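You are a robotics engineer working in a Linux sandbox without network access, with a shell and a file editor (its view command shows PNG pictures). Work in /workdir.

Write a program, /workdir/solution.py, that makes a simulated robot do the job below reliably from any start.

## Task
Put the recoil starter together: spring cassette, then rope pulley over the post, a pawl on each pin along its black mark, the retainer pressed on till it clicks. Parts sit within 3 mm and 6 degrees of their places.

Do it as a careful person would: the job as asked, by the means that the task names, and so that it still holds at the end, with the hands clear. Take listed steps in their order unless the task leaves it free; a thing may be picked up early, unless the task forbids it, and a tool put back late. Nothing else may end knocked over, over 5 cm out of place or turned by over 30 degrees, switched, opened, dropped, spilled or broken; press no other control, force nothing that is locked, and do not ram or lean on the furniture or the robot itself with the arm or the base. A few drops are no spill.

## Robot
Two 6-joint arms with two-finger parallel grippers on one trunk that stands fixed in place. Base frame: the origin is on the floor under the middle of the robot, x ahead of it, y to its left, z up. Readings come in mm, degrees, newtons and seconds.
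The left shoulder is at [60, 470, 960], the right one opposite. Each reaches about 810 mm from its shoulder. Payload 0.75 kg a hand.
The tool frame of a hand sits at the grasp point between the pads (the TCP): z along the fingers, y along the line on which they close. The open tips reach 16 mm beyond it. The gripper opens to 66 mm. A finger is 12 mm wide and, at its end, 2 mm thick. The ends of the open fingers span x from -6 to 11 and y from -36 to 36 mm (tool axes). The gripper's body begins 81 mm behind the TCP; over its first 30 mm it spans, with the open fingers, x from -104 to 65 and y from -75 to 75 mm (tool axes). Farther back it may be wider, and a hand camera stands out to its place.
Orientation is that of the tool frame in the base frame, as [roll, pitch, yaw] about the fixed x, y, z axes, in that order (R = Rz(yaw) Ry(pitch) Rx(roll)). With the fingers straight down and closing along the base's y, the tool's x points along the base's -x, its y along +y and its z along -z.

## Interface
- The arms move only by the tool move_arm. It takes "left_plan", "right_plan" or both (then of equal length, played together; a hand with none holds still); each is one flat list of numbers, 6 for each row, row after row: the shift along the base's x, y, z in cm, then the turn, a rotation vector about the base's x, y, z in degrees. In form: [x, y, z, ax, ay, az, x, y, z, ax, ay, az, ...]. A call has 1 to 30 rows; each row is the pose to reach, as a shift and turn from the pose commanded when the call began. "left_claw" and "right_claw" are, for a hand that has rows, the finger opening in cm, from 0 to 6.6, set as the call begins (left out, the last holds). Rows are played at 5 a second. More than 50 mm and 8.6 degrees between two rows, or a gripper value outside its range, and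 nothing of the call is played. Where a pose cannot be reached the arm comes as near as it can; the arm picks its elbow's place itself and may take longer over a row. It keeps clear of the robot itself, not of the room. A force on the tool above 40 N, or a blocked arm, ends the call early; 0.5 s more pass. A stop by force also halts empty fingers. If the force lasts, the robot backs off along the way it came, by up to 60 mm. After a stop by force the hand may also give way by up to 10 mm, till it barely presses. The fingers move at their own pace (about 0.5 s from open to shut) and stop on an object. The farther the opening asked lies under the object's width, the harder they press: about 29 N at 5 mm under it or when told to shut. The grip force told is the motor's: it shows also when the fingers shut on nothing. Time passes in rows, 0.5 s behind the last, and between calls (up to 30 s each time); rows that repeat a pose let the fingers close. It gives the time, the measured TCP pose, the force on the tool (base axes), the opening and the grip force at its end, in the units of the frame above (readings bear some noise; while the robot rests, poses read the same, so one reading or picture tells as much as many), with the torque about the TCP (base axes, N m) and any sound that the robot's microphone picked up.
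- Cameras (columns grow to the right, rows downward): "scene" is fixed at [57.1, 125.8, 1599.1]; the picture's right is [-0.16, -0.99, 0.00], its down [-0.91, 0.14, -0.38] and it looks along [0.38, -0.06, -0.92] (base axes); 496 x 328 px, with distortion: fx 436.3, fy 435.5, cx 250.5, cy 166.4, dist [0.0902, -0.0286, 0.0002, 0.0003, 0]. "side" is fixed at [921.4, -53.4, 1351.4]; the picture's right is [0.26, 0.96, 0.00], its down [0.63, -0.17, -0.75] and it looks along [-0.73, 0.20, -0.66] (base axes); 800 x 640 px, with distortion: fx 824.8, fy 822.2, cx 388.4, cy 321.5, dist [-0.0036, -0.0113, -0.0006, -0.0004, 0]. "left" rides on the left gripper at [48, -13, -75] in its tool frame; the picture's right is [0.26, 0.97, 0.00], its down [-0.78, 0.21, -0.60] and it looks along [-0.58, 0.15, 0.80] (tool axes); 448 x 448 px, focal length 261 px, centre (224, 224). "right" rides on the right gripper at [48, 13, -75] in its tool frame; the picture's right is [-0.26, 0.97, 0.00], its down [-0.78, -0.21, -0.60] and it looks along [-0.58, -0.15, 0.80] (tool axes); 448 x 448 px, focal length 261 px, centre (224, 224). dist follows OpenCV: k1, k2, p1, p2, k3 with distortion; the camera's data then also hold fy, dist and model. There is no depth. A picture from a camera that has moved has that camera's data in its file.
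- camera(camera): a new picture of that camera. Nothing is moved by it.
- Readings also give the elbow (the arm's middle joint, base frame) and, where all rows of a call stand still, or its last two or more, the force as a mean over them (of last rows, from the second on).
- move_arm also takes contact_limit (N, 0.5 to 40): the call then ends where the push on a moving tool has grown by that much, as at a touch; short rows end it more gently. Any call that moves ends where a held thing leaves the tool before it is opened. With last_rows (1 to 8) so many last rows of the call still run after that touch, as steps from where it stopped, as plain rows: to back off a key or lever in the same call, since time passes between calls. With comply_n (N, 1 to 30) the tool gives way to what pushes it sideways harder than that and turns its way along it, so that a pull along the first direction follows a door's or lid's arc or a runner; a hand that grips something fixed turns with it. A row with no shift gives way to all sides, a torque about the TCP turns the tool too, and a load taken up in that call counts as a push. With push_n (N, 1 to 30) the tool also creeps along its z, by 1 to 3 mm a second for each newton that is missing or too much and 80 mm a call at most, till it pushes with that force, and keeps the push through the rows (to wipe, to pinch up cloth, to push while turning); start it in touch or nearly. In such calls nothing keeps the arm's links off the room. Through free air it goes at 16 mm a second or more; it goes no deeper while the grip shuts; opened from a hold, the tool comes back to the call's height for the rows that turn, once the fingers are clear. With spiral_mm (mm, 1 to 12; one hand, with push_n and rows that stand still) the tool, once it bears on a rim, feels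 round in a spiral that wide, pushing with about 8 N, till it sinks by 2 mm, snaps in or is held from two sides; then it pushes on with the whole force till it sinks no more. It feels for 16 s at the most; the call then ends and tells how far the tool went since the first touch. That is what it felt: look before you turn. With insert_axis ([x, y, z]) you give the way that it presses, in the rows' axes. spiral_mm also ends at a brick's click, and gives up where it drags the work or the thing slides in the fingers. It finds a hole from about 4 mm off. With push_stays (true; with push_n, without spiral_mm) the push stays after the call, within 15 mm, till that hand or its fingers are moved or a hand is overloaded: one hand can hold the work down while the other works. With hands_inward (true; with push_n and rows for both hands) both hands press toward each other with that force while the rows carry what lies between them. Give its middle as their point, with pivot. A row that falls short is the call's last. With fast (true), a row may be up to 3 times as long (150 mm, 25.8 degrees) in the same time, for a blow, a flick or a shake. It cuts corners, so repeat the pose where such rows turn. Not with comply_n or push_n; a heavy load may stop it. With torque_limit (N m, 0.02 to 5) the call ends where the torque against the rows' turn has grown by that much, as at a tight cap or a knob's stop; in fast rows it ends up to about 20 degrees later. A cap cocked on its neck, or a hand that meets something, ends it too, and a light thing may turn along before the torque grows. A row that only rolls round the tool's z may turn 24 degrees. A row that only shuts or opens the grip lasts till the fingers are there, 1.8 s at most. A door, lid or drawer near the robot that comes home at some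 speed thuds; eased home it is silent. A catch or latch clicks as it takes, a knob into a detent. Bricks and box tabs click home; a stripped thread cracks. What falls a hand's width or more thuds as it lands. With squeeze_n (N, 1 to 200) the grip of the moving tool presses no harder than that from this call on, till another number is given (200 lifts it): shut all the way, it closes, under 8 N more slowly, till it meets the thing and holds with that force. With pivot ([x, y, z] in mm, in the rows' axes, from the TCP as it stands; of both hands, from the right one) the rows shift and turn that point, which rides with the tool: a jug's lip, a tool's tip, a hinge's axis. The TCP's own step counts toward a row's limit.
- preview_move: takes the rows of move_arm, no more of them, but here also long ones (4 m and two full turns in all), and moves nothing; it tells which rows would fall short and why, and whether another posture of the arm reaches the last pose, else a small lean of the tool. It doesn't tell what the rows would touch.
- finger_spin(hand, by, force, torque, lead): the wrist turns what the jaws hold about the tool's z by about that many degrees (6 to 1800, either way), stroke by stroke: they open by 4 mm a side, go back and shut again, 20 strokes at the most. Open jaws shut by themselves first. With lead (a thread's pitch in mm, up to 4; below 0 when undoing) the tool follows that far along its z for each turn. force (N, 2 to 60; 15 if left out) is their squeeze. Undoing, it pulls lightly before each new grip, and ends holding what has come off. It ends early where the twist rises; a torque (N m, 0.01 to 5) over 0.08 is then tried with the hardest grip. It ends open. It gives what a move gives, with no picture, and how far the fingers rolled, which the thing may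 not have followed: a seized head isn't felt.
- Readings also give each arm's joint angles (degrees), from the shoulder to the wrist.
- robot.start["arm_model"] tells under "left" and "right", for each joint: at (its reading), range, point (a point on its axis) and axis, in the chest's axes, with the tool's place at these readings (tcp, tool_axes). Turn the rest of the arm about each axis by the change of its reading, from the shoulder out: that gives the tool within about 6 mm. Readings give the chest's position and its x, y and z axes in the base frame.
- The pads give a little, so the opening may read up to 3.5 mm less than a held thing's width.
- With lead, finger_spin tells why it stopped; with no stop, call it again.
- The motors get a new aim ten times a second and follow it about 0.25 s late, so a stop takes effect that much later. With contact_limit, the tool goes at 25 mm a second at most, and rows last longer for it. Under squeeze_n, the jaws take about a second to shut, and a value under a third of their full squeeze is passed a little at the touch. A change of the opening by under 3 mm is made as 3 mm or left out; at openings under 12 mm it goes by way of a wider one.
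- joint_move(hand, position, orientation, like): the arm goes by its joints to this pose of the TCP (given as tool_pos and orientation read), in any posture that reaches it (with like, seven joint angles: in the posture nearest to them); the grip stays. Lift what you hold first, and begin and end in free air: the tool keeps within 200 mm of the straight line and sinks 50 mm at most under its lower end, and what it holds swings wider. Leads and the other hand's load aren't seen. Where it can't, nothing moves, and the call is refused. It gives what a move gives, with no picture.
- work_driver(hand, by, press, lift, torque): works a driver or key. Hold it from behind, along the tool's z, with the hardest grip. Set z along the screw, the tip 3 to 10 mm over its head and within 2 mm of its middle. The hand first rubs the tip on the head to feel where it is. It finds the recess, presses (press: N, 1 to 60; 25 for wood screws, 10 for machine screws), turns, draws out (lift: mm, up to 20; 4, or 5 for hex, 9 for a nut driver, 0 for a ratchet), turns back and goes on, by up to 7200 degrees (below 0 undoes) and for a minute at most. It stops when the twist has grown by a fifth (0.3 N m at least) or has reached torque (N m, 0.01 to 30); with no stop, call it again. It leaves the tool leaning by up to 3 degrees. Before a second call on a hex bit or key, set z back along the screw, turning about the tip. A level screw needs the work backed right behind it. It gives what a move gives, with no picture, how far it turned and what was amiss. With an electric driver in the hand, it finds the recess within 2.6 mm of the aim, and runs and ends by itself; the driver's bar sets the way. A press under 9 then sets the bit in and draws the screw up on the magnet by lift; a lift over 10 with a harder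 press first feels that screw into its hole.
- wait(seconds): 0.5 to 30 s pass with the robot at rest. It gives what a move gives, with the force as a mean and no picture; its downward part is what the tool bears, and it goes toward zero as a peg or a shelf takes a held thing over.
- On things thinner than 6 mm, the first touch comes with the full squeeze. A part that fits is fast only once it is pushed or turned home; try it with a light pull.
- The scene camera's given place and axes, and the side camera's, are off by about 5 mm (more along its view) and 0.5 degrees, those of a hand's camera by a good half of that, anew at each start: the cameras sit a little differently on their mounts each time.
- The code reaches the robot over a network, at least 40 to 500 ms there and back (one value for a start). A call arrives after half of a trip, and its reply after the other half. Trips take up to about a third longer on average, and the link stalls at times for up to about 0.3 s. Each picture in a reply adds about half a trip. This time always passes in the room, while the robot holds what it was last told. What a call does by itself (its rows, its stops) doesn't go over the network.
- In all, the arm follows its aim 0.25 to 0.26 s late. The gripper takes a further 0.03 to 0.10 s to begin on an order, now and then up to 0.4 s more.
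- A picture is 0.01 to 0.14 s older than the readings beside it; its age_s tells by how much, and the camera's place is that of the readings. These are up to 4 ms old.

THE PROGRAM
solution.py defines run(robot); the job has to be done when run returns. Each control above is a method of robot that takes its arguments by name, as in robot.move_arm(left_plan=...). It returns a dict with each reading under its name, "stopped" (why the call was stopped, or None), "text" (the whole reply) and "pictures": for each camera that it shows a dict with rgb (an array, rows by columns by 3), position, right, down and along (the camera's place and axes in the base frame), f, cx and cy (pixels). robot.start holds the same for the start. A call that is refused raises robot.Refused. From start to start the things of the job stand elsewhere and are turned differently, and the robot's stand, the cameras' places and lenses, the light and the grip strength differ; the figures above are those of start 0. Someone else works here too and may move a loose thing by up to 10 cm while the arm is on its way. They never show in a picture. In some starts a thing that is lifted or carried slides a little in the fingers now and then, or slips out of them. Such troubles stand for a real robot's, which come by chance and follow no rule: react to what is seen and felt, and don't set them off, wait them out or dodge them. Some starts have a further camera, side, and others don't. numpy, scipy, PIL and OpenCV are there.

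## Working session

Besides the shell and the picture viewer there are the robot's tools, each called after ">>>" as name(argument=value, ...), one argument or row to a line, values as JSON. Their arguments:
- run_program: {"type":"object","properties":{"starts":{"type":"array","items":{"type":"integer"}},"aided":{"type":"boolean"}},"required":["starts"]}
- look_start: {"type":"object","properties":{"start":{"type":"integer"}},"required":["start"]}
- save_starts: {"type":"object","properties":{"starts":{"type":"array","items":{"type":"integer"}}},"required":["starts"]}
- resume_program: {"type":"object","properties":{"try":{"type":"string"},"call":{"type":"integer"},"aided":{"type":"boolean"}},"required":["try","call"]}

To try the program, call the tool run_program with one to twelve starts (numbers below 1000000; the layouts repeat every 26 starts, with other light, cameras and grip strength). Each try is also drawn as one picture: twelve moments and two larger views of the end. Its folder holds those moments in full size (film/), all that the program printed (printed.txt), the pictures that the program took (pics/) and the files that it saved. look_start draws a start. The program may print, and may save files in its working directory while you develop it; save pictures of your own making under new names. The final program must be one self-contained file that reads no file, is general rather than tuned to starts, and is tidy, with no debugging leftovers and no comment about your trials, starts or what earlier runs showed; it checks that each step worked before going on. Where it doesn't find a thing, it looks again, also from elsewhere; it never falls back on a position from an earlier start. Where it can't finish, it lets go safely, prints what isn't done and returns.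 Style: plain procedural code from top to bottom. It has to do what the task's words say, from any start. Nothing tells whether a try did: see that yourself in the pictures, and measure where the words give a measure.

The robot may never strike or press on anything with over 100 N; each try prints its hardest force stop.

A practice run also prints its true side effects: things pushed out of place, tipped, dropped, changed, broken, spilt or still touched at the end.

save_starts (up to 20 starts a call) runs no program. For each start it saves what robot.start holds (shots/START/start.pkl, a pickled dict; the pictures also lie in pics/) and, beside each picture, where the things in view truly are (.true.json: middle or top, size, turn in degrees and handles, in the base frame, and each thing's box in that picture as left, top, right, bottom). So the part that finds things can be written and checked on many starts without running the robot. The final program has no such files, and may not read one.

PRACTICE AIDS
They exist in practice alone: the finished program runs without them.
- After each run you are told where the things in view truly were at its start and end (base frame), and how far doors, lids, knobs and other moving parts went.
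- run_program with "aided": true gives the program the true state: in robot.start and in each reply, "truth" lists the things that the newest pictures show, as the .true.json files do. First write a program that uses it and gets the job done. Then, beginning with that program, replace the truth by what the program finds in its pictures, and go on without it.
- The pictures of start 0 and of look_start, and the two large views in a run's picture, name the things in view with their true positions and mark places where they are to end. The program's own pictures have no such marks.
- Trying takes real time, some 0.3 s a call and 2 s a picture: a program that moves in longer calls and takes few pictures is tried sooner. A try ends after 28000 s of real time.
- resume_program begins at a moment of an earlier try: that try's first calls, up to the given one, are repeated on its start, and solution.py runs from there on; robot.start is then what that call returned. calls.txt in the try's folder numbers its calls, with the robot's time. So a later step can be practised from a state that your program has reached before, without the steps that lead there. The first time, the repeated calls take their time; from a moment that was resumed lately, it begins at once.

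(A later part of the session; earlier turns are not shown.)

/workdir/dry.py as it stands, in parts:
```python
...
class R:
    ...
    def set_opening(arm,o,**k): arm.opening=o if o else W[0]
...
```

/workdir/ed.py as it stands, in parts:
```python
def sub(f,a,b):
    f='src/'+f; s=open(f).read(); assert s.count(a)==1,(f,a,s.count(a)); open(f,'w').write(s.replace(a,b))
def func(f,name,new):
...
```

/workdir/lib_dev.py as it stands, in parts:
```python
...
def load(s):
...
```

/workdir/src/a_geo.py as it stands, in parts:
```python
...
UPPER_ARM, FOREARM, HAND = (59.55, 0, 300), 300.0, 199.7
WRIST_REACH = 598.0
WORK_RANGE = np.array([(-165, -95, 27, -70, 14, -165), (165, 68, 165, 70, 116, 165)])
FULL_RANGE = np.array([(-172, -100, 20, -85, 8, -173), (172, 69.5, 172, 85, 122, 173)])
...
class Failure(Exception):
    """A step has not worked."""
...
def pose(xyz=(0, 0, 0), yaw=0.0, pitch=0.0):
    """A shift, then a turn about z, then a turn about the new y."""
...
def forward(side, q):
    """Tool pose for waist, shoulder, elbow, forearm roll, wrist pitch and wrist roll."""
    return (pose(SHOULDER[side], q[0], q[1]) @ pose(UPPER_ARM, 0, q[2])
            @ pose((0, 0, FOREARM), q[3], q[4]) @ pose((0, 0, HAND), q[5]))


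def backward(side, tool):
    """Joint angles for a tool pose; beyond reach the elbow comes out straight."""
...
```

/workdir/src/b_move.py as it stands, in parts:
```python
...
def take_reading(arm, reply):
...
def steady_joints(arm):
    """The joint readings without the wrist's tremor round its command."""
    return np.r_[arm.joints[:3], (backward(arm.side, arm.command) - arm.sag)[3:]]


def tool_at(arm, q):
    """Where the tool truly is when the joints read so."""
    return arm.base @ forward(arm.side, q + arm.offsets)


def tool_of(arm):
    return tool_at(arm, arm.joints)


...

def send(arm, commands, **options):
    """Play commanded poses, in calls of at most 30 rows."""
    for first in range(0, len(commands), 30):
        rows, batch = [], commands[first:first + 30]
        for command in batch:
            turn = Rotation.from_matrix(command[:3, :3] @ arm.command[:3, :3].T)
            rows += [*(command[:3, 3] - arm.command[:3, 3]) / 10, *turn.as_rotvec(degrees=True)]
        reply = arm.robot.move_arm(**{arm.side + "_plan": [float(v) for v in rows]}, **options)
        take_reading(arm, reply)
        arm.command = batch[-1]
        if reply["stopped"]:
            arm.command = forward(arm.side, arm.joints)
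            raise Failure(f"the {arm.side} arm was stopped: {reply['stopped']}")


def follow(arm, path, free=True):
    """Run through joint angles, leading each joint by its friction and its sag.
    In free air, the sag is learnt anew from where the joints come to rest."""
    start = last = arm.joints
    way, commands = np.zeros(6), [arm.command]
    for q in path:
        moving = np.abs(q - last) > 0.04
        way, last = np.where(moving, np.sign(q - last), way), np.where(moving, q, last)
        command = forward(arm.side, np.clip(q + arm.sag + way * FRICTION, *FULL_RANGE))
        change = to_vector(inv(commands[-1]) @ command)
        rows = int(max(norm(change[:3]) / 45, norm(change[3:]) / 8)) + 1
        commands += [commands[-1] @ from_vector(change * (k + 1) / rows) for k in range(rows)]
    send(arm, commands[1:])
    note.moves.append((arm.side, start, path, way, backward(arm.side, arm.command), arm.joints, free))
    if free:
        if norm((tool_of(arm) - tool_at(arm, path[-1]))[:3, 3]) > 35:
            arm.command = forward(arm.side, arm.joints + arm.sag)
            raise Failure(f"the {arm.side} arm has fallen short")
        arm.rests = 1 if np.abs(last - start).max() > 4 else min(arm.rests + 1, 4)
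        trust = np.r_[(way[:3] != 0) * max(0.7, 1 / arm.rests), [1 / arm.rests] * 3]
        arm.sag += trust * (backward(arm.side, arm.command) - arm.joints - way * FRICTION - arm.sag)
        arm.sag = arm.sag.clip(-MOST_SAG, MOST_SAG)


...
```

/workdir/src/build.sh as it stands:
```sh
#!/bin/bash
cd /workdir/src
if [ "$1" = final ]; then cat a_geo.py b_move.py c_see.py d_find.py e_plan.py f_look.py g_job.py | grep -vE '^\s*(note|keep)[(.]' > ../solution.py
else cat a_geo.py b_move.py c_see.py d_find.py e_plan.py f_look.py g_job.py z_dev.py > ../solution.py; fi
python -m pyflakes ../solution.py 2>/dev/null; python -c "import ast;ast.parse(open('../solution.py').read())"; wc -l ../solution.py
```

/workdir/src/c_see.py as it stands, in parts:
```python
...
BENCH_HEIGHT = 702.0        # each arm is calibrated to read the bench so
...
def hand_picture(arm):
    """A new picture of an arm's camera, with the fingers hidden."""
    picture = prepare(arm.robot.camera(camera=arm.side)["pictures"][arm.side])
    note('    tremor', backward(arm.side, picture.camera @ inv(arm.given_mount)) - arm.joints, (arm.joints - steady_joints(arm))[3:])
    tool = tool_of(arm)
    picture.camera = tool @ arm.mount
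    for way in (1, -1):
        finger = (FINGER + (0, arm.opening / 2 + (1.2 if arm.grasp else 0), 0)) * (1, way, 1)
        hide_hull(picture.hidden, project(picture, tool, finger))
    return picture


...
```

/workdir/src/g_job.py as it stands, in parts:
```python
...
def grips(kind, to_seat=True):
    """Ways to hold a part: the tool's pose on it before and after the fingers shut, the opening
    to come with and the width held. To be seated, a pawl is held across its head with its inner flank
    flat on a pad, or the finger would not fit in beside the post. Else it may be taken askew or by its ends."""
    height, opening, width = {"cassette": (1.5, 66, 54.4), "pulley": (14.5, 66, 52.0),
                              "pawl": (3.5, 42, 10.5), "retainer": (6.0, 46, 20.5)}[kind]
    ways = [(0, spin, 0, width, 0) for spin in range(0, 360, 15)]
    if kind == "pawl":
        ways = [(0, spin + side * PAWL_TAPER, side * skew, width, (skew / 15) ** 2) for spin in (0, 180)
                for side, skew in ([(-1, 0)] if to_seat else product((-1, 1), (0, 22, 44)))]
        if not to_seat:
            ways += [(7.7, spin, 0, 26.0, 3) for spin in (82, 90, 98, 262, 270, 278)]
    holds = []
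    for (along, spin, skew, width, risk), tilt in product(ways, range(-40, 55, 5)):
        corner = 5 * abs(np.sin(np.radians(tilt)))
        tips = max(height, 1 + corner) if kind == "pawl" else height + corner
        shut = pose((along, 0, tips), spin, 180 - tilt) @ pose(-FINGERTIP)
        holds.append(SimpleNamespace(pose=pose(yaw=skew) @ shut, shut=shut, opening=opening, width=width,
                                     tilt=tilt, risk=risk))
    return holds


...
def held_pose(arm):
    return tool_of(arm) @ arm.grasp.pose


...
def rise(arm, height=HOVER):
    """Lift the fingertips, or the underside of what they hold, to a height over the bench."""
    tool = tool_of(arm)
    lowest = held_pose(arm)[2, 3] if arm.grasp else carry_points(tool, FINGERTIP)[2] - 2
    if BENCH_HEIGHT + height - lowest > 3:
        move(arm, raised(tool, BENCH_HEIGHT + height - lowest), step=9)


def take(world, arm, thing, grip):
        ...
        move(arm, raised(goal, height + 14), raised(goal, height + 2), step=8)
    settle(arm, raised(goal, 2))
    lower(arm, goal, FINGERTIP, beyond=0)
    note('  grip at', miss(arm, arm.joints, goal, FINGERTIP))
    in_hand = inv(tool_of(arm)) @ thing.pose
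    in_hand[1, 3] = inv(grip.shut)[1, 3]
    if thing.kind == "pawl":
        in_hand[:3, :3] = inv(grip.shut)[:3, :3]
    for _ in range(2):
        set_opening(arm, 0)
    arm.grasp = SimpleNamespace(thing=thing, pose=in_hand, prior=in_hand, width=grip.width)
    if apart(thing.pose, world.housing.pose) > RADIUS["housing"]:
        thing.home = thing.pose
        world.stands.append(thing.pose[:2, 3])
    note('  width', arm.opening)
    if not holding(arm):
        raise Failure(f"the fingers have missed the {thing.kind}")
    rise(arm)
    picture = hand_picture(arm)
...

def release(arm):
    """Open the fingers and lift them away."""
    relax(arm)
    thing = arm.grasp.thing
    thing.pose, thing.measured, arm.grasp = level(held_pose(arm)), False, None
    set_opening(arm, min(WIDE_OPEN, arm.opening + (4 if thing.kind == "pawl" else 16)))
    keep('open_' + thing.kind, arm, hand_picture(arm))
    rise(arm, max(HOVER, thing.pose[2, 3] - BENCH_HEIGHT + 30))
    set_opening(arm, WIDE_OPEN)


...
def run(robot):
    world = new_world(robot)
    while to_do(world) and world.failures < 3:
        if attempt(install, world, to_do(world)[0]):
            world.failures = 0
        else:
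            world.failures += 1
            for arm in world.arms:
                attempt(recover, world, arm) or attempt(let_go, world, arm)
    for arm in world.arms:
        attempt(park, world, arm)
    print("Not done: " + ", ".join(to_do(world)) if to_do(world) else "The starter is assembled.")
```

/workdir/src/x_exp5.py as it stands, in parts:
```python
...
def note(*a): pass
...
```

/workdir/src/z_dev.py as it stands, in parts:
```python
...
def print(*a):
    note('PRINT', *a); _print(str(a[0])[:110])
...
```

```bash
cd /workdir && cat > solution.py <<'EOF'
import numpy as np
def show(n, r):
    print(n, r["time"], r["left_tool_pos"], r["left_orientation"], r["left_joint angles"], r["left_gripper_width"], r.get("stopped"))
def run(robot):
    r = robot.start
    show("start", r)
    show("still", robot.move_arm(left_plan=[0.0] * 18))
    p, o, j = r["left_tool_pos"], r["left_orientation"], r["left_joint angles"]
    for k in range(2):
        r = robot.joint_move(hand="left", position=p, orientation=o, like=j)
        show("joint", r)
        print([l for l in r["text"].split("\n") if not l.startswith(("left_", "right_", "chest"))])
        show("still", robot.move_arm(left_plan=[0.0] * 18))
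        show("up", robot.move_arm(left_plan=[0, 0, 2, 0, 0, 0] * 3))
        show("down", robot.move_arm(left_plan=[0, 0, -2, 0, 0, 0] * 3))
EOF
python - <<'EOF'
import pickle,numpy as np
np.set_printoptions(precision=1,suppress=True,linewidth=200)
M=pickle.load(open('/workdir/runs/023_start73/moves.pkl','rb'))
for m in M[-32:]:
    print(m[0],len(m[2]),m[5],'cmd-read',m[4]-m[5],m[3],m[6])
EOF
```

```text
left 1 [-37.2  41.5  87.    2.3  32.2 -13.9] cmd-read [-0.1  0.5 -0.7  1.2  0.7 -1.4] [ 0.  1.  0.  1.  1. -1.] False
left 1 [-37.2  41.8  87.    2.3  31.8 -14. ] cmd-read [-0.1  0.5 -0.7  1.3  0.6 -1.5] [ 0.  1.  0.  1.  0. -1.] False
left 1 [-37.2  42.1  87.    2.3  31.4 -14. ] cmd-read [-0.1  0.5 -0.7  1.4  0.5 -1.6] [ 0.  1.  0.  1. -1. -1.] False
left 1 [-37.2  42.5  87.1   2.2  31.1 -14. ] cmd-read [-0.1  0.5 -0.7  1.6  0.5 -1.7] [ 0.  1.  0.  1. -1. -1.] False
left 1 [-37.2  42.9  87.2   2.2  30.6 -14. ] cmd-read [-0.1  0.5 -0.8  1.5  0.6 -1.7] [ 0.  1.  0.  1. -1. -1.] False
left 1 [-37.2  43.2  87.1   2.3  30.2 -14. ] cmd-read [-0.1  0.5 -0.7  1.6  0.3 -1.7] [ 0.  1.  0.  1. -1. -1.] False
left 1 [-37.2  43.6  87.2   2.3  29.8 -14.1] cmd-read [-0.1  0.5 -0.7  1.6  0.5 -1.7] [ 0.  1.  0.  1. -1. -1.] False
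left 1 [-37.2  43.9  87.1   2.4  29.7 -14.1] cmd-read [-0.1  0.5 -0.6  1.6  0.2 -1.8] [ 0.  1.  0.  1. -1. -1.] False
left 1 [-37.1  44.1  87.3   2.3  29.1 -13.9] cmd-read [-0.2  0.7 -0.9  1.8  0.4 -2.1] [ 0.  1.  0.  1. -1. -1.] False
left 1 [-37.1  44.2  87.2   2.4  28.8 -14. ] cmd-read [-0.1  0.9 -0.7  1.4  0.4 -1.7] [ 0.  1.  0.  1. -1. -1.] False
left 1 [-37.2  44.2  87.1   2.7  28.9 -14.4] cmd-read [-0.1  1.2 -0.6  1.2  0.4 -1.4] [ 0.  1.  0.  1.  1. -1.] False
left 7 [-37.1  39.7  87.3   2.2  32.9 -13.6] cmd-read [-0.2 -1.2 -0.4  1.   0.4 -0.9] [ 0. -1.  1. -1.  1.  1.] True
left 11 [-38.2  62.7  39.5  -3.9  79.9  -0.9] cmd-read [-0.5  0.2 -0.8  0.6  0.1 -0.1] [-1.  1.  1. -1. -1.  1.] True
left 10 [-36.8  58.5  48.9 -11.1  54.5  18.5] cmd-read [ 0.1 -1.8  0.2  1.1 -0.6 -0.6] [ 1. -1.  1. -1. -1.  1.] True
left 11 [-36.8  62.3  50.2 -11.4  49.3  19.1] cmd-read [-0.2  0.2 -1.2  1.4  0.1 -1.2] [ 0.  1. -1. -1. -1.  1.] True
left 7 [-36.8  65.   49.  -11.   48.1  18.3] cmd-read [-0.5  0.2 -1.3  1.3  0.  -1.1] [-1.  1. -1. -1. -1.  1.] True
left 1 [-36.8  65.1  48.6 -11.3  47.8  18.6] cmd-read [-0.2 -0.9 -0.7  1.3  0.2 -1. ] [ 0.  0.  0. -1. -1.  1.] True
left 1 [-36.8  65.1  48.8 -11.3  47.7  18.6] cmd-read [-0.2 -0.7 -1.2  1.4  0.7 -1. ] [0. 0. 0. 0. 1. 1.] True
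left 1 [-36.8  65.1  49.  -11.2  48.2  18.8] cmd-read [-0.3  0.2 -1.1  1.3  0.1 -1.2] [0. 1. 0. 1. 1. 1.] False
left 12 [-36.7  58.5  49.6 -10.3  53.9  17.7] cmd-read [-0.3 -1.9  0.   1.  -0.  -1. ] [ 0. -1.  1.  1.  1. -1.] True
left 17 [-41.2  61.   41.9  -2.3  67.7  -1.4] cmd-read [-0.2 -0.2  0.8 -1.  -0.2  0.3] [-1.  1.  1.  1. -1. -1.] True
left 7 [-39.7  58.4  52.9  -9.   40.3   8.8] cmd-read [ 0.4 -2.2  1.1 -1.3 -0.5  1. ] [ 1. -1.  1. -1. -1.  1.] True
left 11 [-39.7  62.5  52.8  -9.7  36.3   9.7] cmd-read [ 0.1 -0.1 -0.4 -1.5 -0.1  1.3] [ 0.  1. -1. -1. -1.  1.] True
left 7 [-39.7  65.5  51.1 -10.   35.   10.1] cmd-read [ 0.1 -0.2 -0.4 -1.4 -0.3  1.4] [ 0.  1. -1. -1. -1.  1.] True
left 1 [-39.7  65.5  51.  -10.4  34.6  10.9] cmd-read [ 0.1 -1.1  0.  -1.1 -0.   0.8] [ 0.  0.  0.  0. -1.  1.] True
left 1 [-39.7  65.6  51.2 -10.   34.1  10.6] cmd-read [ 0.1 -1.2  0.6 -1.3 -0.1  0.8] [ 0.  0.  1.  1. -1. -1.] False
left 1 [-39.7  65.6  51.4 -10.1  34.   10.7] cmd-read [ 0.1 -0.  -0.2 -1.3  0.4  0.8] [ 0.  1.  0. -1.  1. -1.] False
left 12 [-39.7  58.3  53.   -9.8  39.5  10.4] cmd-read [ 0.  -2.2  0.9 -0.9 -0.3  0.6] [ 0. -1.  1.  1.  1. -1.] True
left 33 [-38.2  64.8  34.   -3.8  83.8   0.4] cmd-read [ 0.1 -2.8  5.9 -1.3 -4.4  0.1] [-1.  1.  1.  1. -1. -1.] True
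left 14 [-42.1  56.   51.2   1.4  65.8 -36.3] cmd-read [-0.2 -2.   4.9 -0.5 -5.2 -0.7] [-1.  1.  1.  1. -1. -1.] True
left 40 [-26.9  11.5  73.6  -0.9  90.3 -20.5] cmd-read [ 46.3 -17.6  20.7  -3.9  -0.2  38.8] [ 1.  1. -1.  1.  1.  1.] True
left 19 [18.7 -4.7 92.3 -3.3 92.9 18.3] cmd-read [ 0.7 -1.4  2.  -1.5 -2.8 -0.1] [ 1.  1. -1.  1.  1.  1.] True
```

>>> resume_program(
  try="023_start73",
  call=128,
)

```text
start 73: the program ran to its end; ended at 240 s after 9 calls; force stops 0; side effects: rs pawl1 is still touched; picture: runs/029_start73/film.png
truly, at the start (base frame, mm): starter housing middle [502.0, 143.0, 729.0], turned -44.0 degrees; spring cassette middle [339.0, 145.0, 707.0], turned 70.0 degrees; rope pulley middle [453.0, -25.0, 718.0], turned 61.0 degrees; starter pawl middle [556.0, 19.0, 706.0], turned 141.0 degrees; starter pawl middle [550.0, 58.0, 706.0], turned 119.0 degrees; retainer middle [404.0, 284.0, 709.0], turned 173.0 degrees; fuel bottle cap middle [495.0, 424.0, 886.0], turned -45.0 degrees; fuel bottle middle [495.0, 424.0, 797.0], turned -45.0 degrees; funnel middle [608.0, 339.0, 752.0], turned -45.0 degrees; hose clips carton middle [686.0, 184.0, 737.0], turned -31.0 degrees
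truly, at the end (base frame, mm): starter housing middle [503.0, 142.0, 729.0], turned -44.0 degrees; rope pulley middle [496.0, 134.0, 732.0], turned 90.0 degrees; starter pawl middle [556.0, 19.0, 706.0], turned 141.0 degrees; starter pawl middle [481.0, 265.0, 770.0], turned 109.0 degrees; retainer middle [404.0, 284.0, 709.0], turned 173.0 degrees; funnel middle [608.0, 339.0, 752.0], turned -45.0 degrees; fuel bottle middle [495.0, 424.0, 797.0], turned -45.0 degrees; fuel bottle cap middle [495.0, 424.0, 886.0], turned -45.0 degrees; hose clips carton middle [686.0, 184.0, 737.0], turned -31.0 degrees; index card middle [495.0, 707.0, 703.0], turned -39.0 degrees
start 227.6 [487.5, 270.6, 791.7] [-175.6, 21.6, 122.9] [17.9, 31.1, 0.0, 103.1, 30.3, 35.4, -63.5] 25.6 None
still 229.1 [487.3, 270.7, 791.3] [-175.5, 21.6, 122.9] [17.9, 31.2, 0.0, 103.1, 30.3, 35.4, -63.5] 25.6 None
joint 230.1 [485.0, 271.8, 788.2] [-175.2, 21.2, 122.9] [17.9, 31.4, 0.0, 103.3, 30.3, 35.4, -63.6] 25.6 None
['time: 230.1']
still 231.6 [484.8, 271.7, 787.2] [-175.1, 21.1, 122.9] [17.9, 31.5, 0.0, 103.3, 30.2, 35.5, -63.6] 25.6 None
up 233.1 [479.0, 273.7, 795.1] [-174.0, 19.8, 123.2] [17.9, 30.3, 0.0, 103.3, 28.3, 38.0, -61.2] 25.6 None
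down 234.6 [484.4, 272.0, 788.0] [-175.0, 21.0, 123.1] [17.9, 31.4, 0.0, 103.3, 30.0, 35.6, -63.1] 25.6 None
joint 235.7 [484.1, 272.1, 787.0] [-175.0, 20.9, 123.2] [17.9, 31.5, 0.0, 103.4, 30.0, 35.6, -63.1] 25.6 None
['time: 235.7']
still 237.2 [484.0, 272.1, 786.8] [-175.0, 20.9, 123.2] [17.9, 31.5, 0.0, 103.4, 30.0, 35.6, -63.1] 25.6 None
up 238.7 [478.8, 273.8, 794.0] [-173.9, 19.7, 123.2] [17.9, 30.4, 0.0, 103.4, 28.3, 38.0, -61.3] 25.6 None
down 240.1 [483.6, 272.4, 787.0] [-174.9, 20.8, 123.2] [17.9, 31.5, 0.0, 103.3, 29.9, 35.7, -62.9] 25.6 None
```

```bash
cd /workdir && python - <<'EOF'
import glob,re,numpy as np
for f in sorted(glob.glob('runs/*/notes.txt')):
    out=[];cur=None;kind=None;w=None
    for l in open(f):
        m=re.match(r'\s*\[\d+ (\w+?)_(\w+) t=',l)
        if m: kind=m.group(2)
        if l.startswith('  width'):
            if cur: out.append(cur)
            cur=[kind,l.split()[1],[]]
        m=re.match(r'\s*held (\S+) \[(.*?)\](?: loose (\S+) \[(.*?)\])?',l)
        if m and cur:
            v=np.array((m.group(4) or m.group(2)).split(),float); cur[2].append(v)
        if 'left the tool' in l and 'PRINT' in l and cur: cur[1]+=' LOST'
    if cur: out.append(cur)
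    s=[]
    for k,w,v in out:
        if not v: s.append(f'{k[:4]} {w}'); continue
        v=np.array(v); d=v-v[0]
        s.append(f'{k[:4]} {w} {np.abs(d[:,:3]).max():.1f}/{np.abs(d[:,3:5]).max():.0f}')
    print(f[5:-10],' | '.join(s))
EOF
```

```text
012_start9 
013_start9 
014_start9 cass 54.4 0.1/0 | pull 51.2 0.1/0 | pawl 26.0 1.2/8 | pawl 26.0 0.0/0 | pawl 26.0 2.6/5
015_start3 cass 53.7 0.1/0 | pull 53.0 0.1/0 | pawl 25.8 LOST 2.1/2 | pawl 25.8 0.7/1 | pawl 25.8 LOST 4.6/2 | pawl 25.8 0.2/1
015_start9 cass 54.0 5.3/2 | pull 52.8 0.1/0 | pawl 26.0 0.8/1 | pawl 25.6 0.0/0 | pawl 10.8 0.0/0 | pawl 26.0 0.7/1 | reta 20.8 5.5/1
018_start1 cass 54.9 0.0/0 | pull 52.8 0.5/1 | pawl 10.8 0.5/1 | pawl 10.1 12.4/3
018_start3 cass 52.7 0.0/0 | pull 53.0 1.0/0 | pull 53.0 0.0/0 | pawl 10.9 0.6/2 | pawl 10.9 0.0/0 | pawl 10.9 0.9/6 | reta 39.1 | reta 39.1 | reta 38.8
019_start1 pawl 10.8 0.4/1 | pawl 10.8 0.4/0 | reta 20.3 0.1/0
021_start55 cass 54.2 0.0/0 | pull 53.1 0.2/0
021_start57 cass 54.6 0.1/0 | pull 52.9 0.0/0 | pawl 10.9 0.0/0 | pawl 10.7 1.5/2 | pawl 10.7 0.0/0 | pawl 10.7 0.3/1
023_start52 cass 52.6 0.1/0 | pull 51.2 0.1/0 | pawl 25.6 0.0/0 | pawl 10.8 4.7/9 | pawl 25.6 0.0/0 | pawl 10.8 0.7/0 | reta 20.4 2.9/3
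023_start55 cass 53.9 0.0/0 | pull 53.1 0.1/0 | pawl 11.0 0.3/0 | pawl 11.0 0.0/0 | pawl 11.0 0.8/1 | reta 20.6 2.1/1
023_start57 cass 52.5 0.1/0 | pull 51.2 0.1/0 | pawl 25.6 0.0/0 | pawl 10.7 0.8/1 | pawl 25.6 0.0/0 | pawl 10.7 1.6/1 | reta 20.2 0.5/3
023_start73 cass 54.0 0.0/0 | pull 52.8 0.2/0 | pawl 25.6 LOST 0.0/0 | pawl 25.6 LOST 0.0/0
```

```bash
cd /workdir && python - <<'EOF'
from ed import *
sub('a_geo.py','WRIST_REACH = 598.0','WRIST_REACH = 592.0')
sub('a_geo.py','(-165, -95, 27, -70, 14, -165)','(-165, -95, 30, -70, 14, -165)')
func('b_move.py','send','''
def send(arm, commands, **options):
    """Play commanded poses, in calls of at most 30 rows."""
    for first in range(0, len(commands), 30):
        rows, batch = [], commands[first:first + 30]
        for command in batch:
            turn = Rotation.from_matrix(command[:3, :3] @ arm.command[:3, :3].T)
            rows += [*(command[:3, 3] - arm.command[:3, 3]) / 10, *turn.as_rotvec(degrees=True)]
        reply = arm.robot.move_arm(**{arm.side + "_plan": [float(v) for v in rows]}, **options)
        take_reading(arm, reply)
        arm.command = batch[-1]
        if reply["stopped"] or "out of reach" in reply["text"]:
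            hold_still(arm)
            raise Failure(f"the {arm.side} arm was stopped: {reply['stopped'] or 'out of reach'}")


def hold_still(arm):
    """A stop leaves the commanded pose unknown: command the arm anew to stay where it is."""
    arm.command = forward(arm.side, np.clip(arm.joints + arm.sag, *FULL_RANGE))
    turn = Rotation.from_matrix(arm.command[:3, :3]).as_euler("xyz", degrees=True)
    take_reading(arm, arm.robot.joint_move(hand=arm.side, position=arm.command[:3, 3].tolist(),
                                           orientation=turn.tolist(), like=arm.reply[arm.side + "_joint angles"]))
''')
sub('b_move.py','''        if norm((tool_of(arm) - tool_at(arm, path[-1]))[:3, 3]) > 35:
            arm.command = forward(arm.side, arm.joints + arm.sag)
            raise Failure(f"the {arm.side} arm has fallen short")
''','''        if norm((tool_of(arm) - tool_at(arm, path[-1]))[:3, 3]) > 35:
            hold_still(arm)
            raise Failure(f"the {arm.side} arm has fallen short")
''')
sub('c_see.py','''    note('    tremor', backward(arm.side, picture.camera @ inv(arm.given_mount)) - arm.joints, (arm.joints - steady_joints(arm))[3:])
''','')
sub('g_job.py','ways += [(7.7, spin, 0, 26.0, 3) for spin in (82, 90, 98, 262, 270, 278)]','ways += [(7.7, spin, 0, 26.0, 24) for spin in (85, 90, 95, 265, 270, 275)]')
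sub('g_job.py','''    for _ in range(2):
        set_opening(arm, 0)
''','''    for _ in range(2):
        set_opening(arm, 0, squeeze_n=12 if thing.kind == "pawl" else 200)
''')
sub('g_job.py','''        release(arm)
    arm.grasp = None
    rise(arm)


def let_go''','''        release(arm)
    elif arm.grasp:
        arm.grasp.thing.pose = pose((*held_pose(arm)[:2, 3], BENCH_HEIGHT))
    arm.grasp = None
    rise(arm)


def let_go''')
sub('g_job.py','world.failures < 3','world.failures < 6')
EOF
src/build.sh; (python dry.py 'range(0,13)' > /tmp/d1.txt 2>&1 &); python dry.py 'range(13,26)' > /tmp/d2.txt 2>&1; sleep 20; cat /tmp/d1.txt /tmp/d2.txt | grep -E '^[0-9]|relay|nopinch|Error|Trace' | cut -c1-150
```

```text
1687 ../solution.py
0 ok housing [385.  95.] rows 1715 cpu 8 carton 30 ways ['82', '139', '17']
     PLAN cassette 3 left tilt -30 w 54 relay [280. 180.] [-55. 47. 92. -28. 62. -37.]
     PLAN pawl 2 left tilt -5 w 10 relay [300. 220.] [-44. 36. 110. 8. 31. 121.]
     PLAN pawl 3 right tilt 25 w 10 relay [300. 0.] [ 46. 66. 48. 5. 41. -11.]
     PLAN pawl 3 right tilt 25 w 10 relay [300. 0.] [ 46. 66. 48. 5. 41. -11.]
1 ok housing [476. -22.] rows 1209 cpu 3 carton 40 ways []
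2 ok housing [440.  91.] rows 1526 cpu 5 carton 8 ways ['26', '26']
     PLAN pawl 10 left tilt 35 w 10 relay [480. 240.] [-55. 68. 49. 31. 37. -54.]
     PLAN pawl 10 left tilt 35 w 10 relay [500. 220.] [-35. 66. 52. -23. 31. 38.]
3 ok housing [397. -77.] rows 1666 cpu 4 carton 38 ways []
     PLAN pawl 0 left tilt 0 w 10 relay [320. 0.] [-44. 48. 83. -0. 49. 34.]
4 ok housing [424. -97.] rows 1254 cpu 4 carton 53 ways []
5 ok housing [515. 105.] rows 1575 cpu 3 carton 99 ways []
     PLAN pawl 8 left tilt 40 w 10 relay [380. 140.] [-48. 68. 51. 24. 24. -34.]
     PLAN pawl 6 right tilt 30 w 10 relay [380. 120.] [ 45. 65. 52. -33. 50. 75.]
6 ok housing [428. -66.] rows 1539 cpu 5 carton 13 ways ['47', '21']
     PLAN pawl 7 left tilt -30 w 10 relay [400. 40.] [-43. 64. 56. 25. 37. 132.]
7 ok housing [516. -19.] rows 1518 cpu 4 carton 99 ways ['65', '31']
     PLAN pawl 4 left tilt -10 w 10 relay [380. 60.] [-40. 59. 59. 11. 59. 102.]
     PLAN nopinch
8 ok housing [409.  69.] rows 1604 cpu 4 carton 41 ways []
     PLAN pawl 3 left tilt -20 w 10 relay [320. 140.] [-51. 67. 45. 8. 49. 156.]
     PLAN pawl 1 right tilt 0 w 10 relay [360. -40.] [48. 43. 93. -0. 44. 67.]
9 ok housing [474. 138.] rows 1170 cpu 2 carton 99 ways []
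     PLAN pawl 6 left tilt 40 w 10 relay [380. 180.] [-47. 67. 52. 24. 23. -33.]
10 ok housing [288. -67.] rows 1454 cpu 4 carton 24 ways ['12', '14', '15', '17', '44']
     PLAN pawl 9 left tilt -25 w 10 relay [380. 0.] [-42. 53. 76. 26. 32. 126.]
     PLAN nopinch
11 ok housing [343.  20.] rows 1344 cpu 4 carton 12 ways ['80', '53']
12 ok housing [ 509. -136.] rows 2045 cpu 5 carton 54 ways ['26']
     PLAN cassette 61 left tilt 10 w 54 relay [440. 20.] [-36. 39. 103. 12. 30. -46.]
     PLAN pawl 6 left tilt 20 w 10 relay [440. 0.] [-45. 64. 52. 19. 53. -61.]
     PLAN pawl 4 left tilt 15 w 10 relay [440. 0.] [-37. 62. 55. 12. 52. -44.]
13 ok housing [444. 176.] rows 1194 cpu 3 carton 6 ways ['36', '40']
     PLAN pawl 9 left tilt -30 w 10 relay [380. 300.] [ -46. 68. 47. -27. 44. -124.]
14 ok housing [410. -63.] rows 1499 cpu 4 carton 35 ways []
     PLAN pawl 4 left tilt 15 w 10 relay [360. 80.] [-47. 66. 46. 13. 58. -55.]
     PLAN pawl 4 right tilt 25 w 10 relay [ 520. -100.] [ 38. 65. 50. 10. 41. -21.]
15 ok housing [388. -40.] rows 1613 cpu 4 carton 36 ways ['26']
     PLAN pawl 9 left tilt -20 w 10 relay [340. 80.] [-43. 61. 59. 8. 41. 160.]
16 ok housing [433. 106.] rows 1222 cpu 4 carton 15 ways ['41']
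     PLAN pawl 4 left tilt -20 w 10 relay [320. 140.] [-49. 65. 50. 14. 49. 139.]
17 ok housing [487.  13.] rows 1740 cpu 4 carton 23 ways []
     PLAN pawl 3 right tilt 0 w 10 relay [380. -40.] [ 38. 61. 56. 0. 64. -46.]
18 ok housing [479.  69.] rows 1496 cpu 4 carton 49 ways []
     PLAN pawl 1 right tilt 15 w 10 relay [320. 80.] [ 42. 48. 84. -15. 36. 47.]
     PLAN pawl 1 left tilt -10 w 10 relay [320. 120.] [-60. 47. 86. -10. 53. -50.]
19 ok housing [422. 100.] rows 1749 cpu 5 carton 6 ways []
     PLAN cassette 6 left tilt -35 w 54 relay [420. 260.] [-43. 66. 53. 30. 33. 130.]
     PLAN retainer 5 right tilt 35 w 20 relay [380. 0.] [ 39. 65. 54. 7. 27. -11.]
20 ok housing [449.  13.] rows 1341 cpu 4 carton 40 ways ['127', '61', '37', '41']
21 ok housing [491. 132.] rows 1341 cpu 3 carton 28 ways []
     PLAN pawl 6 left tilt 25 w 10 relay [480. 260.] [-45. 67. 47. 22. 49. -53.]
     PLAN pawl 17 left tilt 30 w 26 relay [360. 120.] [-42. 66. 51. -2. 33. 3.]
22 ok housing [417.  42.] rows 1413 cpu 3 carton 6 ways []
     PLAN pawl 2 left tilt 5 w 10 relay [400. 180.] [-62. 58. 61. 4. 57. -45.]
     PLAN pawl 8 left tilt 40 w 10 relay [380. 160.] [-47. 66. 55. 40. 29. -59.]
23 ok housing [444.  34.] rows 1620 cpu 5 carton 34 ways ['59', '45', '47', '21']
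     PLAN pawl 5 right tilt 25 w 10 relay [340. 0.] [ 41. 68. 45. 10. 44. -22.]
     PLAN pawl 4 right tilt 25 w 10 relay [340. 0.] [ 41. 68. 45. 10. 44. -22.]
24 ok housing [448.  67.] rows 1803 cpu 5 carton 99 ways ['52', '32']
     PLAN pawl 3 right tilt 0 w 10 relay [400. -60.] [43. 53. 72. -0. 55. 44.]
     PLAN retainer 5 right tilt 35 w 20 relay [360. 140.] [ 39. 66. 52. 7. 28. -11.]
25 ok housing [395. -14.] rows 1411 cpu 3 carton 63 ways []
     PLAN pawl 3 right tilt 20 w 10 relay [ 500. -140.] [ 31. 66. 47. 11. 49. -32.]
```

>>> run_program(
  starts=[99,61,64,59,69,71],
)

```text
start 99: the program ran to its end; ended at 483 s after 327 calls; force stops 0; side effects: none; picture: runs/030_start99/film.png
truly, at the start (base frame, mm): starter housing middle [502.0, 143.0, 729.0], turned -44.0 degrees; spring cassette middle [339.0, 145.0, 707.0], turned 70.0 degrees; rope pulley middle [453.0, -25.0, 718.0], turned 61.0 degrees; starter pawl middle [556.0, 19.0, 706.0], turned 141.0 degrees; starter pawl middle [550.0, 58.0, 706.0], turned 119.0 degrees; retainer middle [404.0, 284.0, 709.0], turned 173.0 degrees; fuel bottle cap middle [495.0, 424.0, 886.0], turned -45.0 degrees; fuel bottle middle [495.0, 424.0, 797.0], turned -45.0 degrees; funnel middle [608.0, 339.0, 752.0], turned -45.0 degrees; hose clips carton middle [686.0, 184.0, 737.0], turned -31.0 degrees
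truly, at the end (base frame, mm): starter housing middle [521.0, 201.0, 729.0], turned -42.0 degrees; spring cassette middle [514.0, 193.0, 711.0], turned 85.0 degrees; rope pulley middle [514.0, 194.0, 732.0], turned 80.0 degrees; starter pawl middle [509.0, 211.0, 743.0], turned 87.0 degrees; starter pawl middle [518.0, 177.0, 743.0], turned -92.0 degrees; retainer middle [514.0, 194.0, 756.0], turned 178.0 degrees; fuel bottle cap middle [495.0, 424.0, 886.0], turned -45.0 degrees; fuel bottle middle [495.0, 424.0, 797.0], turned -45.0 degrees; index card middle [495.0, 707.0, 703.0], turned -39.0 degrees
truly, parts that move: parts scale tare button slides from 0 (shut) to 2 (open) mm: -0 at the start, -0 to -0 on the way, -0 at the end
Trouble: the fingers have missed the pawl.
The starter is assembled.

start 61: the program ran to its end; ended at 499 s after 261 calls; force stops 0; side effects: none; picture: runs/030_start61/film.png
truly, at the start (base frame, mm): starter housing middle [485.0, 149.0, 729.0], turned -47.0 degrees; spring cassette middle [453.0, 308.0, 707.0], turned -83.0 degrees; rope pulley middle [351.0, 224.0, 718.0], turned -19.0 degrees; starter pawl middle [370.0, 95.0, 706.0], turned -168.0 degrees; starter pawl middle [563.0, -18.0, 706.0], turned -112.0 degrees; retainer middle [335.0, 358.0, 709.0], turned 96.0 degrees; fuel bottle cap middle [495.0, 424.0, 886.0], turned -45.0 degrees; fuel bottle middle [495.0, 424.0, 797.0], turned -45.0 degrees; funnel middle [608.0, 340.0, 752.0], turned -45.0 degrees; hose clips carton middle [686.0, 184.0, 737.0], turned -31.0 degrees
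truly, at the end (base frame, mm): starter housing middle [484.0, 150.0, 729.0], turned -49.0 degrees; spring cassette middle [477.0, 142.0, 711.0], turned -57.0 degrees; rope pulley middle [476.0, 143.0, 732.0], turned 50.0 degrees; starter pawl middle [472.0, 127.0, 743.0], turned -114.0 degrees; starter pawl middle [481.0, 161.0, 743.0], turned 60.0 degrees; retainer middle [476.0, 143.0, 756.0], turned 82.0 degrees; fuel bottle cap middle [495.0, 424.0, 886.0], turned -45.0 degrees; fuel bottle middle [495.0, 424.0, 797.0], turned -45.0 degrees; index card middle [495.0, 707.0, 703.0], turned -39.0 degrees
truly, parts that move: parts scale tare button slides from 0 (shut) to 2 (open) mm: -0 at the start, -0 to -0 on the way, -0 at the end
The starter is assembled.

start 64: the program ran to its end; ended at 698 s after 360 calls; force stops 0; side effects: none; picture: runs/030_start64/film.png
truly, at the start (base frame, mm): starter housing middle [499.0, -124.0, 729.0], turned 38.0 degrees; spring cassette middle [435.0, 223.0, 707.0], turned 137.0 degrees; rope pulley middle [377.0, 97.0, 718.0], turned 124.0 degrees; starter pawl middle [553.0, 131.0, 706.0], turned 101.0 degrees; starter pawl middle [528.0, 76.0, 706.0], turned 129.0 degrees; retainer middle [572.0, -29.0, 709.0], turned 37.0 degrees; fuel bottle cap middle [530.0, 318.0, 886.0], turned -45.0 degrees; fuel bottle middle [530.0, 318.0, 797.0], turned -45.0 degrees; funnel middle [643.0, 233.0, 752.0], turned -45.0 degrees
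truly, at the end (base frame, mm): starter housing middle [503.0, -119.0, 729.0], turned 40.0 degrees; rope pulley middle [509.0, -127.0, 732.0], turned 102.0 degrees; starter pawl middle [498.0, -112.0, 743.0], turned 113.0 degrees; starter pawl middle [520.0, -140.0, 743.0], turned -67.0 degrees; retainer middle [510.0, -127.0, 756.0], turned -32.0 degrees; fuel bottle cap middle [530.0, 318.0, 886.0], turned -45.0 degrees; index card middle [530.0, 601.0, 703.0], turned -39.0 degrees; fuel bottle middle [530.0, 318.0, 797.0], turned -45.0 degrees
The starter is assembled.

start 59: the program ran to its end; ended at 428 s after 268 calls; force stops 0; side effects: none; picture: runs/030_start59/film.png
truly, at the start (base frame, mm): starter housing middle [505.0, -8.0, 729.0], turned 44.0 degrees; spring cassette middle [614.0, -144.0, 707.0], turned 24.0 degrees; rope pulley middle [330.0, 49.0, 718.0], turned -58.0 degrees; starter pawl middle [499.0, -222.0, 706.0], turned -110.0 degrees; starter pawl middle [511.0, 136.0, 706.0], turned 112.0 degrees; retainer middle [445.0, -142.0, 709.0], turned -61.0 degrees; fuel bottle cap middle [530.0, 247.0, 886.0], turned -45.0 degrees; fuel bottle middle [530.0, 247.0, 797.0], turned -45.0 degrees; funnel middle [643.0, 163.0, 752.0], turned -45.0 degrees
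truly, at the end (base frame, mm): starter housing middle [507.0, -9.0, 729.0], turned 44.0 degrees; spring cassette middle [514.0, -16.0, 711.0], turned 42.0 degrees; rope pulley middle [513.0, -17.0, 732.0], turned -61.0 degrees; starter pawl middle [499.0, -6.0, 743.0], turned 129.0 degrees; starter pawl middle [527.0, -26.0, 743.0], turned -43.0 degrees; retainer middle [445.0, -142.0, 709.0], turned -61.0 degrees; ink pad middle [452.0, 693.0, 710.0], turned -45.0 degrees; rubber stamp middle [325.0, 764.0, 741.0], turned -35.0 degrees; index card middle [530.0, 530.0, 703.0], turned -39.0 degrees; fuel bottle cap middle [530.0, 247.0, 886.0], turned -45.0 degrees; spark plugs carton middle [99.0, 629.0, 729.0], turned -54.0 degrees
truly, parts that move: parts scale tare button slides from 0 (shut) to 2 (open) mm: -0 at the start, -0 to -0 on the way, -0 at the end
Trouble: no arm can get at the pawl's tip.
Trouble: no arm can get at the pawl's tip.
Trouble: no arm can get at the pawl's tip.
Trouble: no arm can get at the pawl's tip.
Trouble: no arm can get at the pawl's tip.
Trouble: no arm can get at the pawl's tip.
Not done: retainer

start 69: the program ran to its end; ended at 615 s after 325 calls; force stops 0; side effects: none; picture: runs/030_start69/film.png
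truly, at the start (base frame, mm): starter housing middle [499.0, 3.0, 729.0], turned -132.0 degrees; spring cassette middle [336.0, 215.0, 707.0], turned 85.0 degrees; rope pulley middle [389.0, 119.0, 718.0], turned -45.0 degrees; starter pawl middle [382.0, -100.0, 706.0], turned 41.0 degrees; starter pawl middle [501.0, -136.0, 706.0], turned -175.0 degrees; retainer middle [621.0, -62.0, 709.0], turned -146.0 degrees; fuel bottle cap middle [460.0, 318.0, 886.0], turned -45.0 degrees; fuel bottle middle [460.0, 318.0, 797.0], turned -45.0 degrees; funnel middle [573.0, 233.0, 752.0], turned -45.0 degrees; hose clips carton middle [651.0, 78.0, 737.0], turned -31.0 degrees; parts scale tare button middle [629.0, 424.0, 721.0], slid to -0.0 (shut 0.0, open 2.0)
truly, at the end (base frame, mm): starter housing middle [500.0, 1.0, 729.0], turned -131.0 degrees; spring cassette middle [493.0, 7.0, 711.0], turned -78.0 degrees; rope pulley middle [493.0, 7.0, 732.0], turned -146.0 degrees; starter pawl middle [502.0, 22.0, 743.0], turned 46.0 degrees; starter pawl middle [484.0, -7.0, 743.0], turned -133.0 degrees; retainer middle [492.0, 7.0, 756.0], turned -145.0 degrees; fuel bottle cap middle [460.0, 318.0, 886.0], turned -45.0 degrees; index card middle [460.0, 601.0, 703.0], turned -39.0 degrees; fuel bottle middle [460.0, 318.0, 797.0], turned -45.0 degrees
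truly, parts that move: parts scale tare button slides from 0 (shut) to 2 (open) mm: -0 at the start, -0 to -0 on the way, -0 at the end
The starter is assembled.

start 71: the program ran to its end; ended at 430 s after 277 calls; force stops 0; side effects: none; picture: runs/030_start71/film.png
truly, at the start (base frame, mm): starter housing middle [435.0, 108.0, 729.0], turned -59.0 degrees; spring cassette middle [591.0, 54.0, 707.0], turned -47.0 degrees; rope pulley middle [270.0, 317.0, 718.0], turned -132.0 degrees; starter pawl middle [378.0, -15.0, 706.0], turned 22.0 degrees; starter pawl middle [419.0, -76.0, 706.0], turned -125.0 degrees; retainer middle [579.0, -30.0, 709.0], turned -44.0 degrees; fuel bottle cap middle [460.0, 389.0, 886.0], turned -45.0 degrees; fuel bottle middle [460.0, 389.0, 797.0], turned -45.0 degrees; funnel middle [573.0, 304.0, 752.0], turned -45.0 degrees; hose clips carton middle [651.0, 148.0, 737.0], turned -31.0 degrees
truly, at the end (base frame, mm): starter housing middle [434.0, 111.0, 729.0], turned -61.0 degrees; spring cassette middle [425.0, 106.0, 711.0], turned 48.0 degrees; rope pulley middle [425.0, 106.0, 732.0], turned -135.0 degrees; starter pawl middle [431.0, 122.0, 743.0], turned 56.0 degrees; starter pawl middle [419.0, 90.0, 743.0], turned -122.0 degrees; retainer middle [424.0, 106.0, 756.0], turned -31.0 degrees; fuel bottle cap middle [460.0, 389.0, 886.0], turned -45.0 degrees; fuel bottle middle [460.0, 389.0, 797.0], turned -45.0 degrees; index card middle [460.0, 672.0, 703.0], turned -39.0 degrees; ink pad middle [382.0, 834.0, 710.0], turned -45.0 degrees
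truly, parts that move: parts scale tare button slides from 0 (shut) to 2 (open) mm: -0 at the start, -0 to -0 on the way, -0 at the end
The starter is assembled.
```

```bash
cd /workdir && cat > q.sh <<'EOF'
#!/bin/bash
for r in "$@"; do echo "== $r"; grep -E '^(PLAN|PRINT|INSTALL|PINCH|  (ROLL|MARKS|LOWERED|CHECK|UNSETTLED|width)|   HEARD|real|view 4)' runs/$r/notes.txt | tr -s ' ' | cut -c1-170; done
EOF
chmod +x q.sh; ./q.sh 030_start99 030_start61 030_start59
```

```text
== 030_start99
INSTALL cassette call 0
view 4 [-0. -0.01 0.15 4.24 -1.2 -0.28] [522.54 205.9 700.77] -39.3 misfit 1.7 base [0. 0. 1.23] 0.0
PLAN cassette 0.36 left tilt 0 w 54.4 seat [0. 0.] [-47.58 40.29 99.8 -4.24 40.98 -2.3 ]
 width 54.1
 LOWERED cassette -0.1
 CHECK cassette 0.9 [ 0.08 -0.47 0.53 -0.04 0.25 -0. ]
INSTALL pulley call 69
PLAN pulley 3.11 left tilt 20 w 52.0 seat [0. 0.] [-50.81 61. 54.72 -0.21 45.61 -10.38]
 width 51.3
 LOWERED pulley 0.51
 CHECK pulley 0.81 [-0.24 -0.05 0.66 -0.21 -0.1 -0.05]
INSTALL pawl call 116
PLAN pawl 4.77 left tilt -25 w 10.5 relay [380. 160.] [-43.25 65.64 50.06 17.85 48.02 127.05]
 width 11.2
PLAN pawl 0.4 left tilt 0 w 10.5 seat [-17. 0.] [-44.11 42.55 94.69 -4.24 43.83 11.27]
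 width 11.2
 LOWERED pawl 0.48
 ROLL 0.6
 CHECK pawl 0.94 [-0.09 0.2 -0.04 0.22 0.54 -3.7 ]
INSTALL pawl call 190
PLAN pawl 11.85 left tilt 40 w 10.5 relay [400. 200.] [-32.33 67.63 51.36 -48.38 38.21 71.43]
 width 0.0
PRINT Trouble: the fingers have missed the pawl.
INSTALL pawl call 207
PLAN pawl 5.36 left tilt 35 w 10.5 relay [380. 160.] [-41.12 67.06 50.32 -1.49 28.74 -3.98]
 width 11.2
PLAN pawl 0.55 left tilt 0 w 10.5 seat [17. 0.] [-43.89 42.62 94.52 -4.24 43.93 -31.84]
 width 11.2
 LOWERED pawl 0.71
 ROLL -0.67
 CHECK pawl 0.79 [-0.57 -0.44 -0.13 -0.48 0.31 -4.14]
INSTALL retainer call 281
 MARKS 2 [-3.97 -3.65]
PLAN retainer 0.36 left tilt 0 w 20.5 seat [0. 0.] [-26.55 35.8 109.1 -4.24 36.17 3.73]
 width 20.7
 LOWERED retainer 1.57
 HEARD 318 466.3 ['heard: snap']
 CHECK retainer 0.72 [-0.17 0.04 0.83 -0.21 -0.29 0. ]
PRINT The starter is assembled.
real 501.13 cpu 19.99
== 030_start61
INSTALL cassette call 0
view 4 [ 0. 0.05 0.07 -2.1 -1.18 0.86] [477.34 134.76 699.84] -47.96 misfit 0.45 base [0. 0. 2.16] -0.0
PLAN cassette 0.46 left tilt -5 w 54.4 seat [0. 0.] [-24.88 42.47 95.47 6.09 47.29 31.39]
 width 54.6
 LOWERED cassette 0.26
 CHECK cassette 0.94 [ 0.15 -0.64 0.43 -0.32 -0.31 0.01]
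INSTALL pulley call 64
PLAN pulley 0.52 left tilt -5 w 52.0 seat [0. 0.] [-42.87 35.28 107.68 6.66 42.2 32.38]
 width 53.0
 LOWERED pulley 1.37
 CHECK pulley 0.89 [-0.34 0.05 0.84 0.04 -0.13 -4.73]
INSTALL pawl call 107
PLAN pawl 1.2 left tilt 0 w 10.5 seat [-17. 0.] [-50.8 47.64 83.65 2.1 49.78 38.05]
 width 11.0
 LOWERED pawl 0.08
 ROLL 0.11
 CHECK pawl 0.95 [ 0.4 -0.56 -0.61 -0.57 -0.4 -1.57]
INSTALL pawl call 146
PLAN pawl 8.73 left tilt 45 w 10.5 relay [400. 240.] [-48.11 66.89 55.94 41.17 17.74 -49.27]
 width 11.0
PLAN pawl 0.86 left tilt 0 w 10.5 seat [17. 0.] [-33.39 38.24 104.55 2.1 38.27 -63.69]
 width 11.0
 LOWERED pawl 0.4
 ROLL -0.55
 CHECK pawl 0.98 [-0.48 -0.89 -0.28 -2.11 0.47 -1.83]
INSTALL retainer call 216
 MARKS 2 [ 3.97 -2.67]
PLAN retainer 0.34 left tilt 0 w 20.5 seat [0. 0.] [-22.87 27.49 130.14 2.1 23.43 6.27]
 width 20.9
 LOWERED retainer 1.71
 HEARD 252 477.1 ['heard: snap']
 CHECK retainer 0.71 [ 0.83 -0.27 -1.15 -0.53 -0.6 -0. ]
PRINT The starter is assembled.
real 520.36 cpu 16.35
== 030_start59
INSTALL cassette call 0
view 4 [-0. 0.03 0.04 -1.76 2.03 -1.62] [510.58 -19.69 701.65] 43.44 misfit 0.54 base [0. 0. 0.35] 0.0
PLAN cassette 4.41 right tilt 25 w 54.4 seat [0. 0.] [30.25 60.32 60.55 1.58 32.03 1.99]
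 width 52.5
 LOWERED cassette 0.5
 CHECK cassette 0.85 [ 0.23 0.23 0.24 0.08 -0.09 -0. ]
INSTALL pulley call 66
PLAN pulley 3.63 right tilt 20 w 52.0 seat [0. 0.] [64.76 51.46 74.57 -8.93 33.27 27.6 ]
 width 51.5
 LOWERED pulley 0.77
 CHECK pulley 0.87 [ 0.57 0.18 0.56 0.2 0.11 -1.75]
INSTALL pawl call 110
view 4 [-0. -0.05 -0.14 -4.32 -0.8 0.79] [504.22 -28.57 697.73] 42.57 misfit 1.24 base [6.92 8.8 4.52] 0.59
PLAN pawl 4.88 left tilt -10 w 10.5 relay [360. 60.] [-41.07 61.09 56.95 15.38 60.35 101.53]
 width 11.2
PLAN pawl 3.46 right tilt 20 w 10.5 seat [17. 0.] [61.98 58.11 63.82 -5.56 36.69 20.04]
 width 11.2
 LOWERED pawl -0.42
 ROLL 2.36
 ROLL 0.33
 CHECK pawl 0.93 [ 0.47 -0.85 -0.66 -0.89 -0.12 -0.3 ]
INSTALL pawl call 201
PLAN pawl 5.13 right tilt -20 w 10.5 seat [-17. 0.] [22.69 57.11 66.44 18.79 67.46 47.1 ]
 width 11.2
 LOWERED pawl -0.13
 ROLL -2.48
 ROLL -0.58
 CHECK pawl 0.95 [-0.15 -0.79 -0.42 -0.99 -0.47 -0.64]
INSTALL retainer call 247
 MARKS 2 [-1.43 6.5 ]
PRINT Trouble: no arm can get at the pawl's tip.
INSTALL retainer call 251
 MARKS 2 [-1.43 6. ]
PRINT Trouble: no arm can get at the pawl's tip.
INSTALL retainer call 254
 MARKS 2 [-1.76 6.1 ]
PRINT Trouble: no arm can get at the pawl's tip.
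INSTALL retainer call 257
 MARKS 2 [-1.36 6.22]
PRINT Trouble: no arm can get at the pawl's tip.
INSTALL retainer call 260
 MARKS 2 [-1.53 5.84]
PRINT Trouble: no arm can get at the pawl's tip.
INSTALL retainer call 263
 MARKS 2 [-1.35 6.33]
PRINT Trouble: no arm can get at the pawl's tip.
PRINT Not done: retainer
real 441.44 cpu 19.8
```

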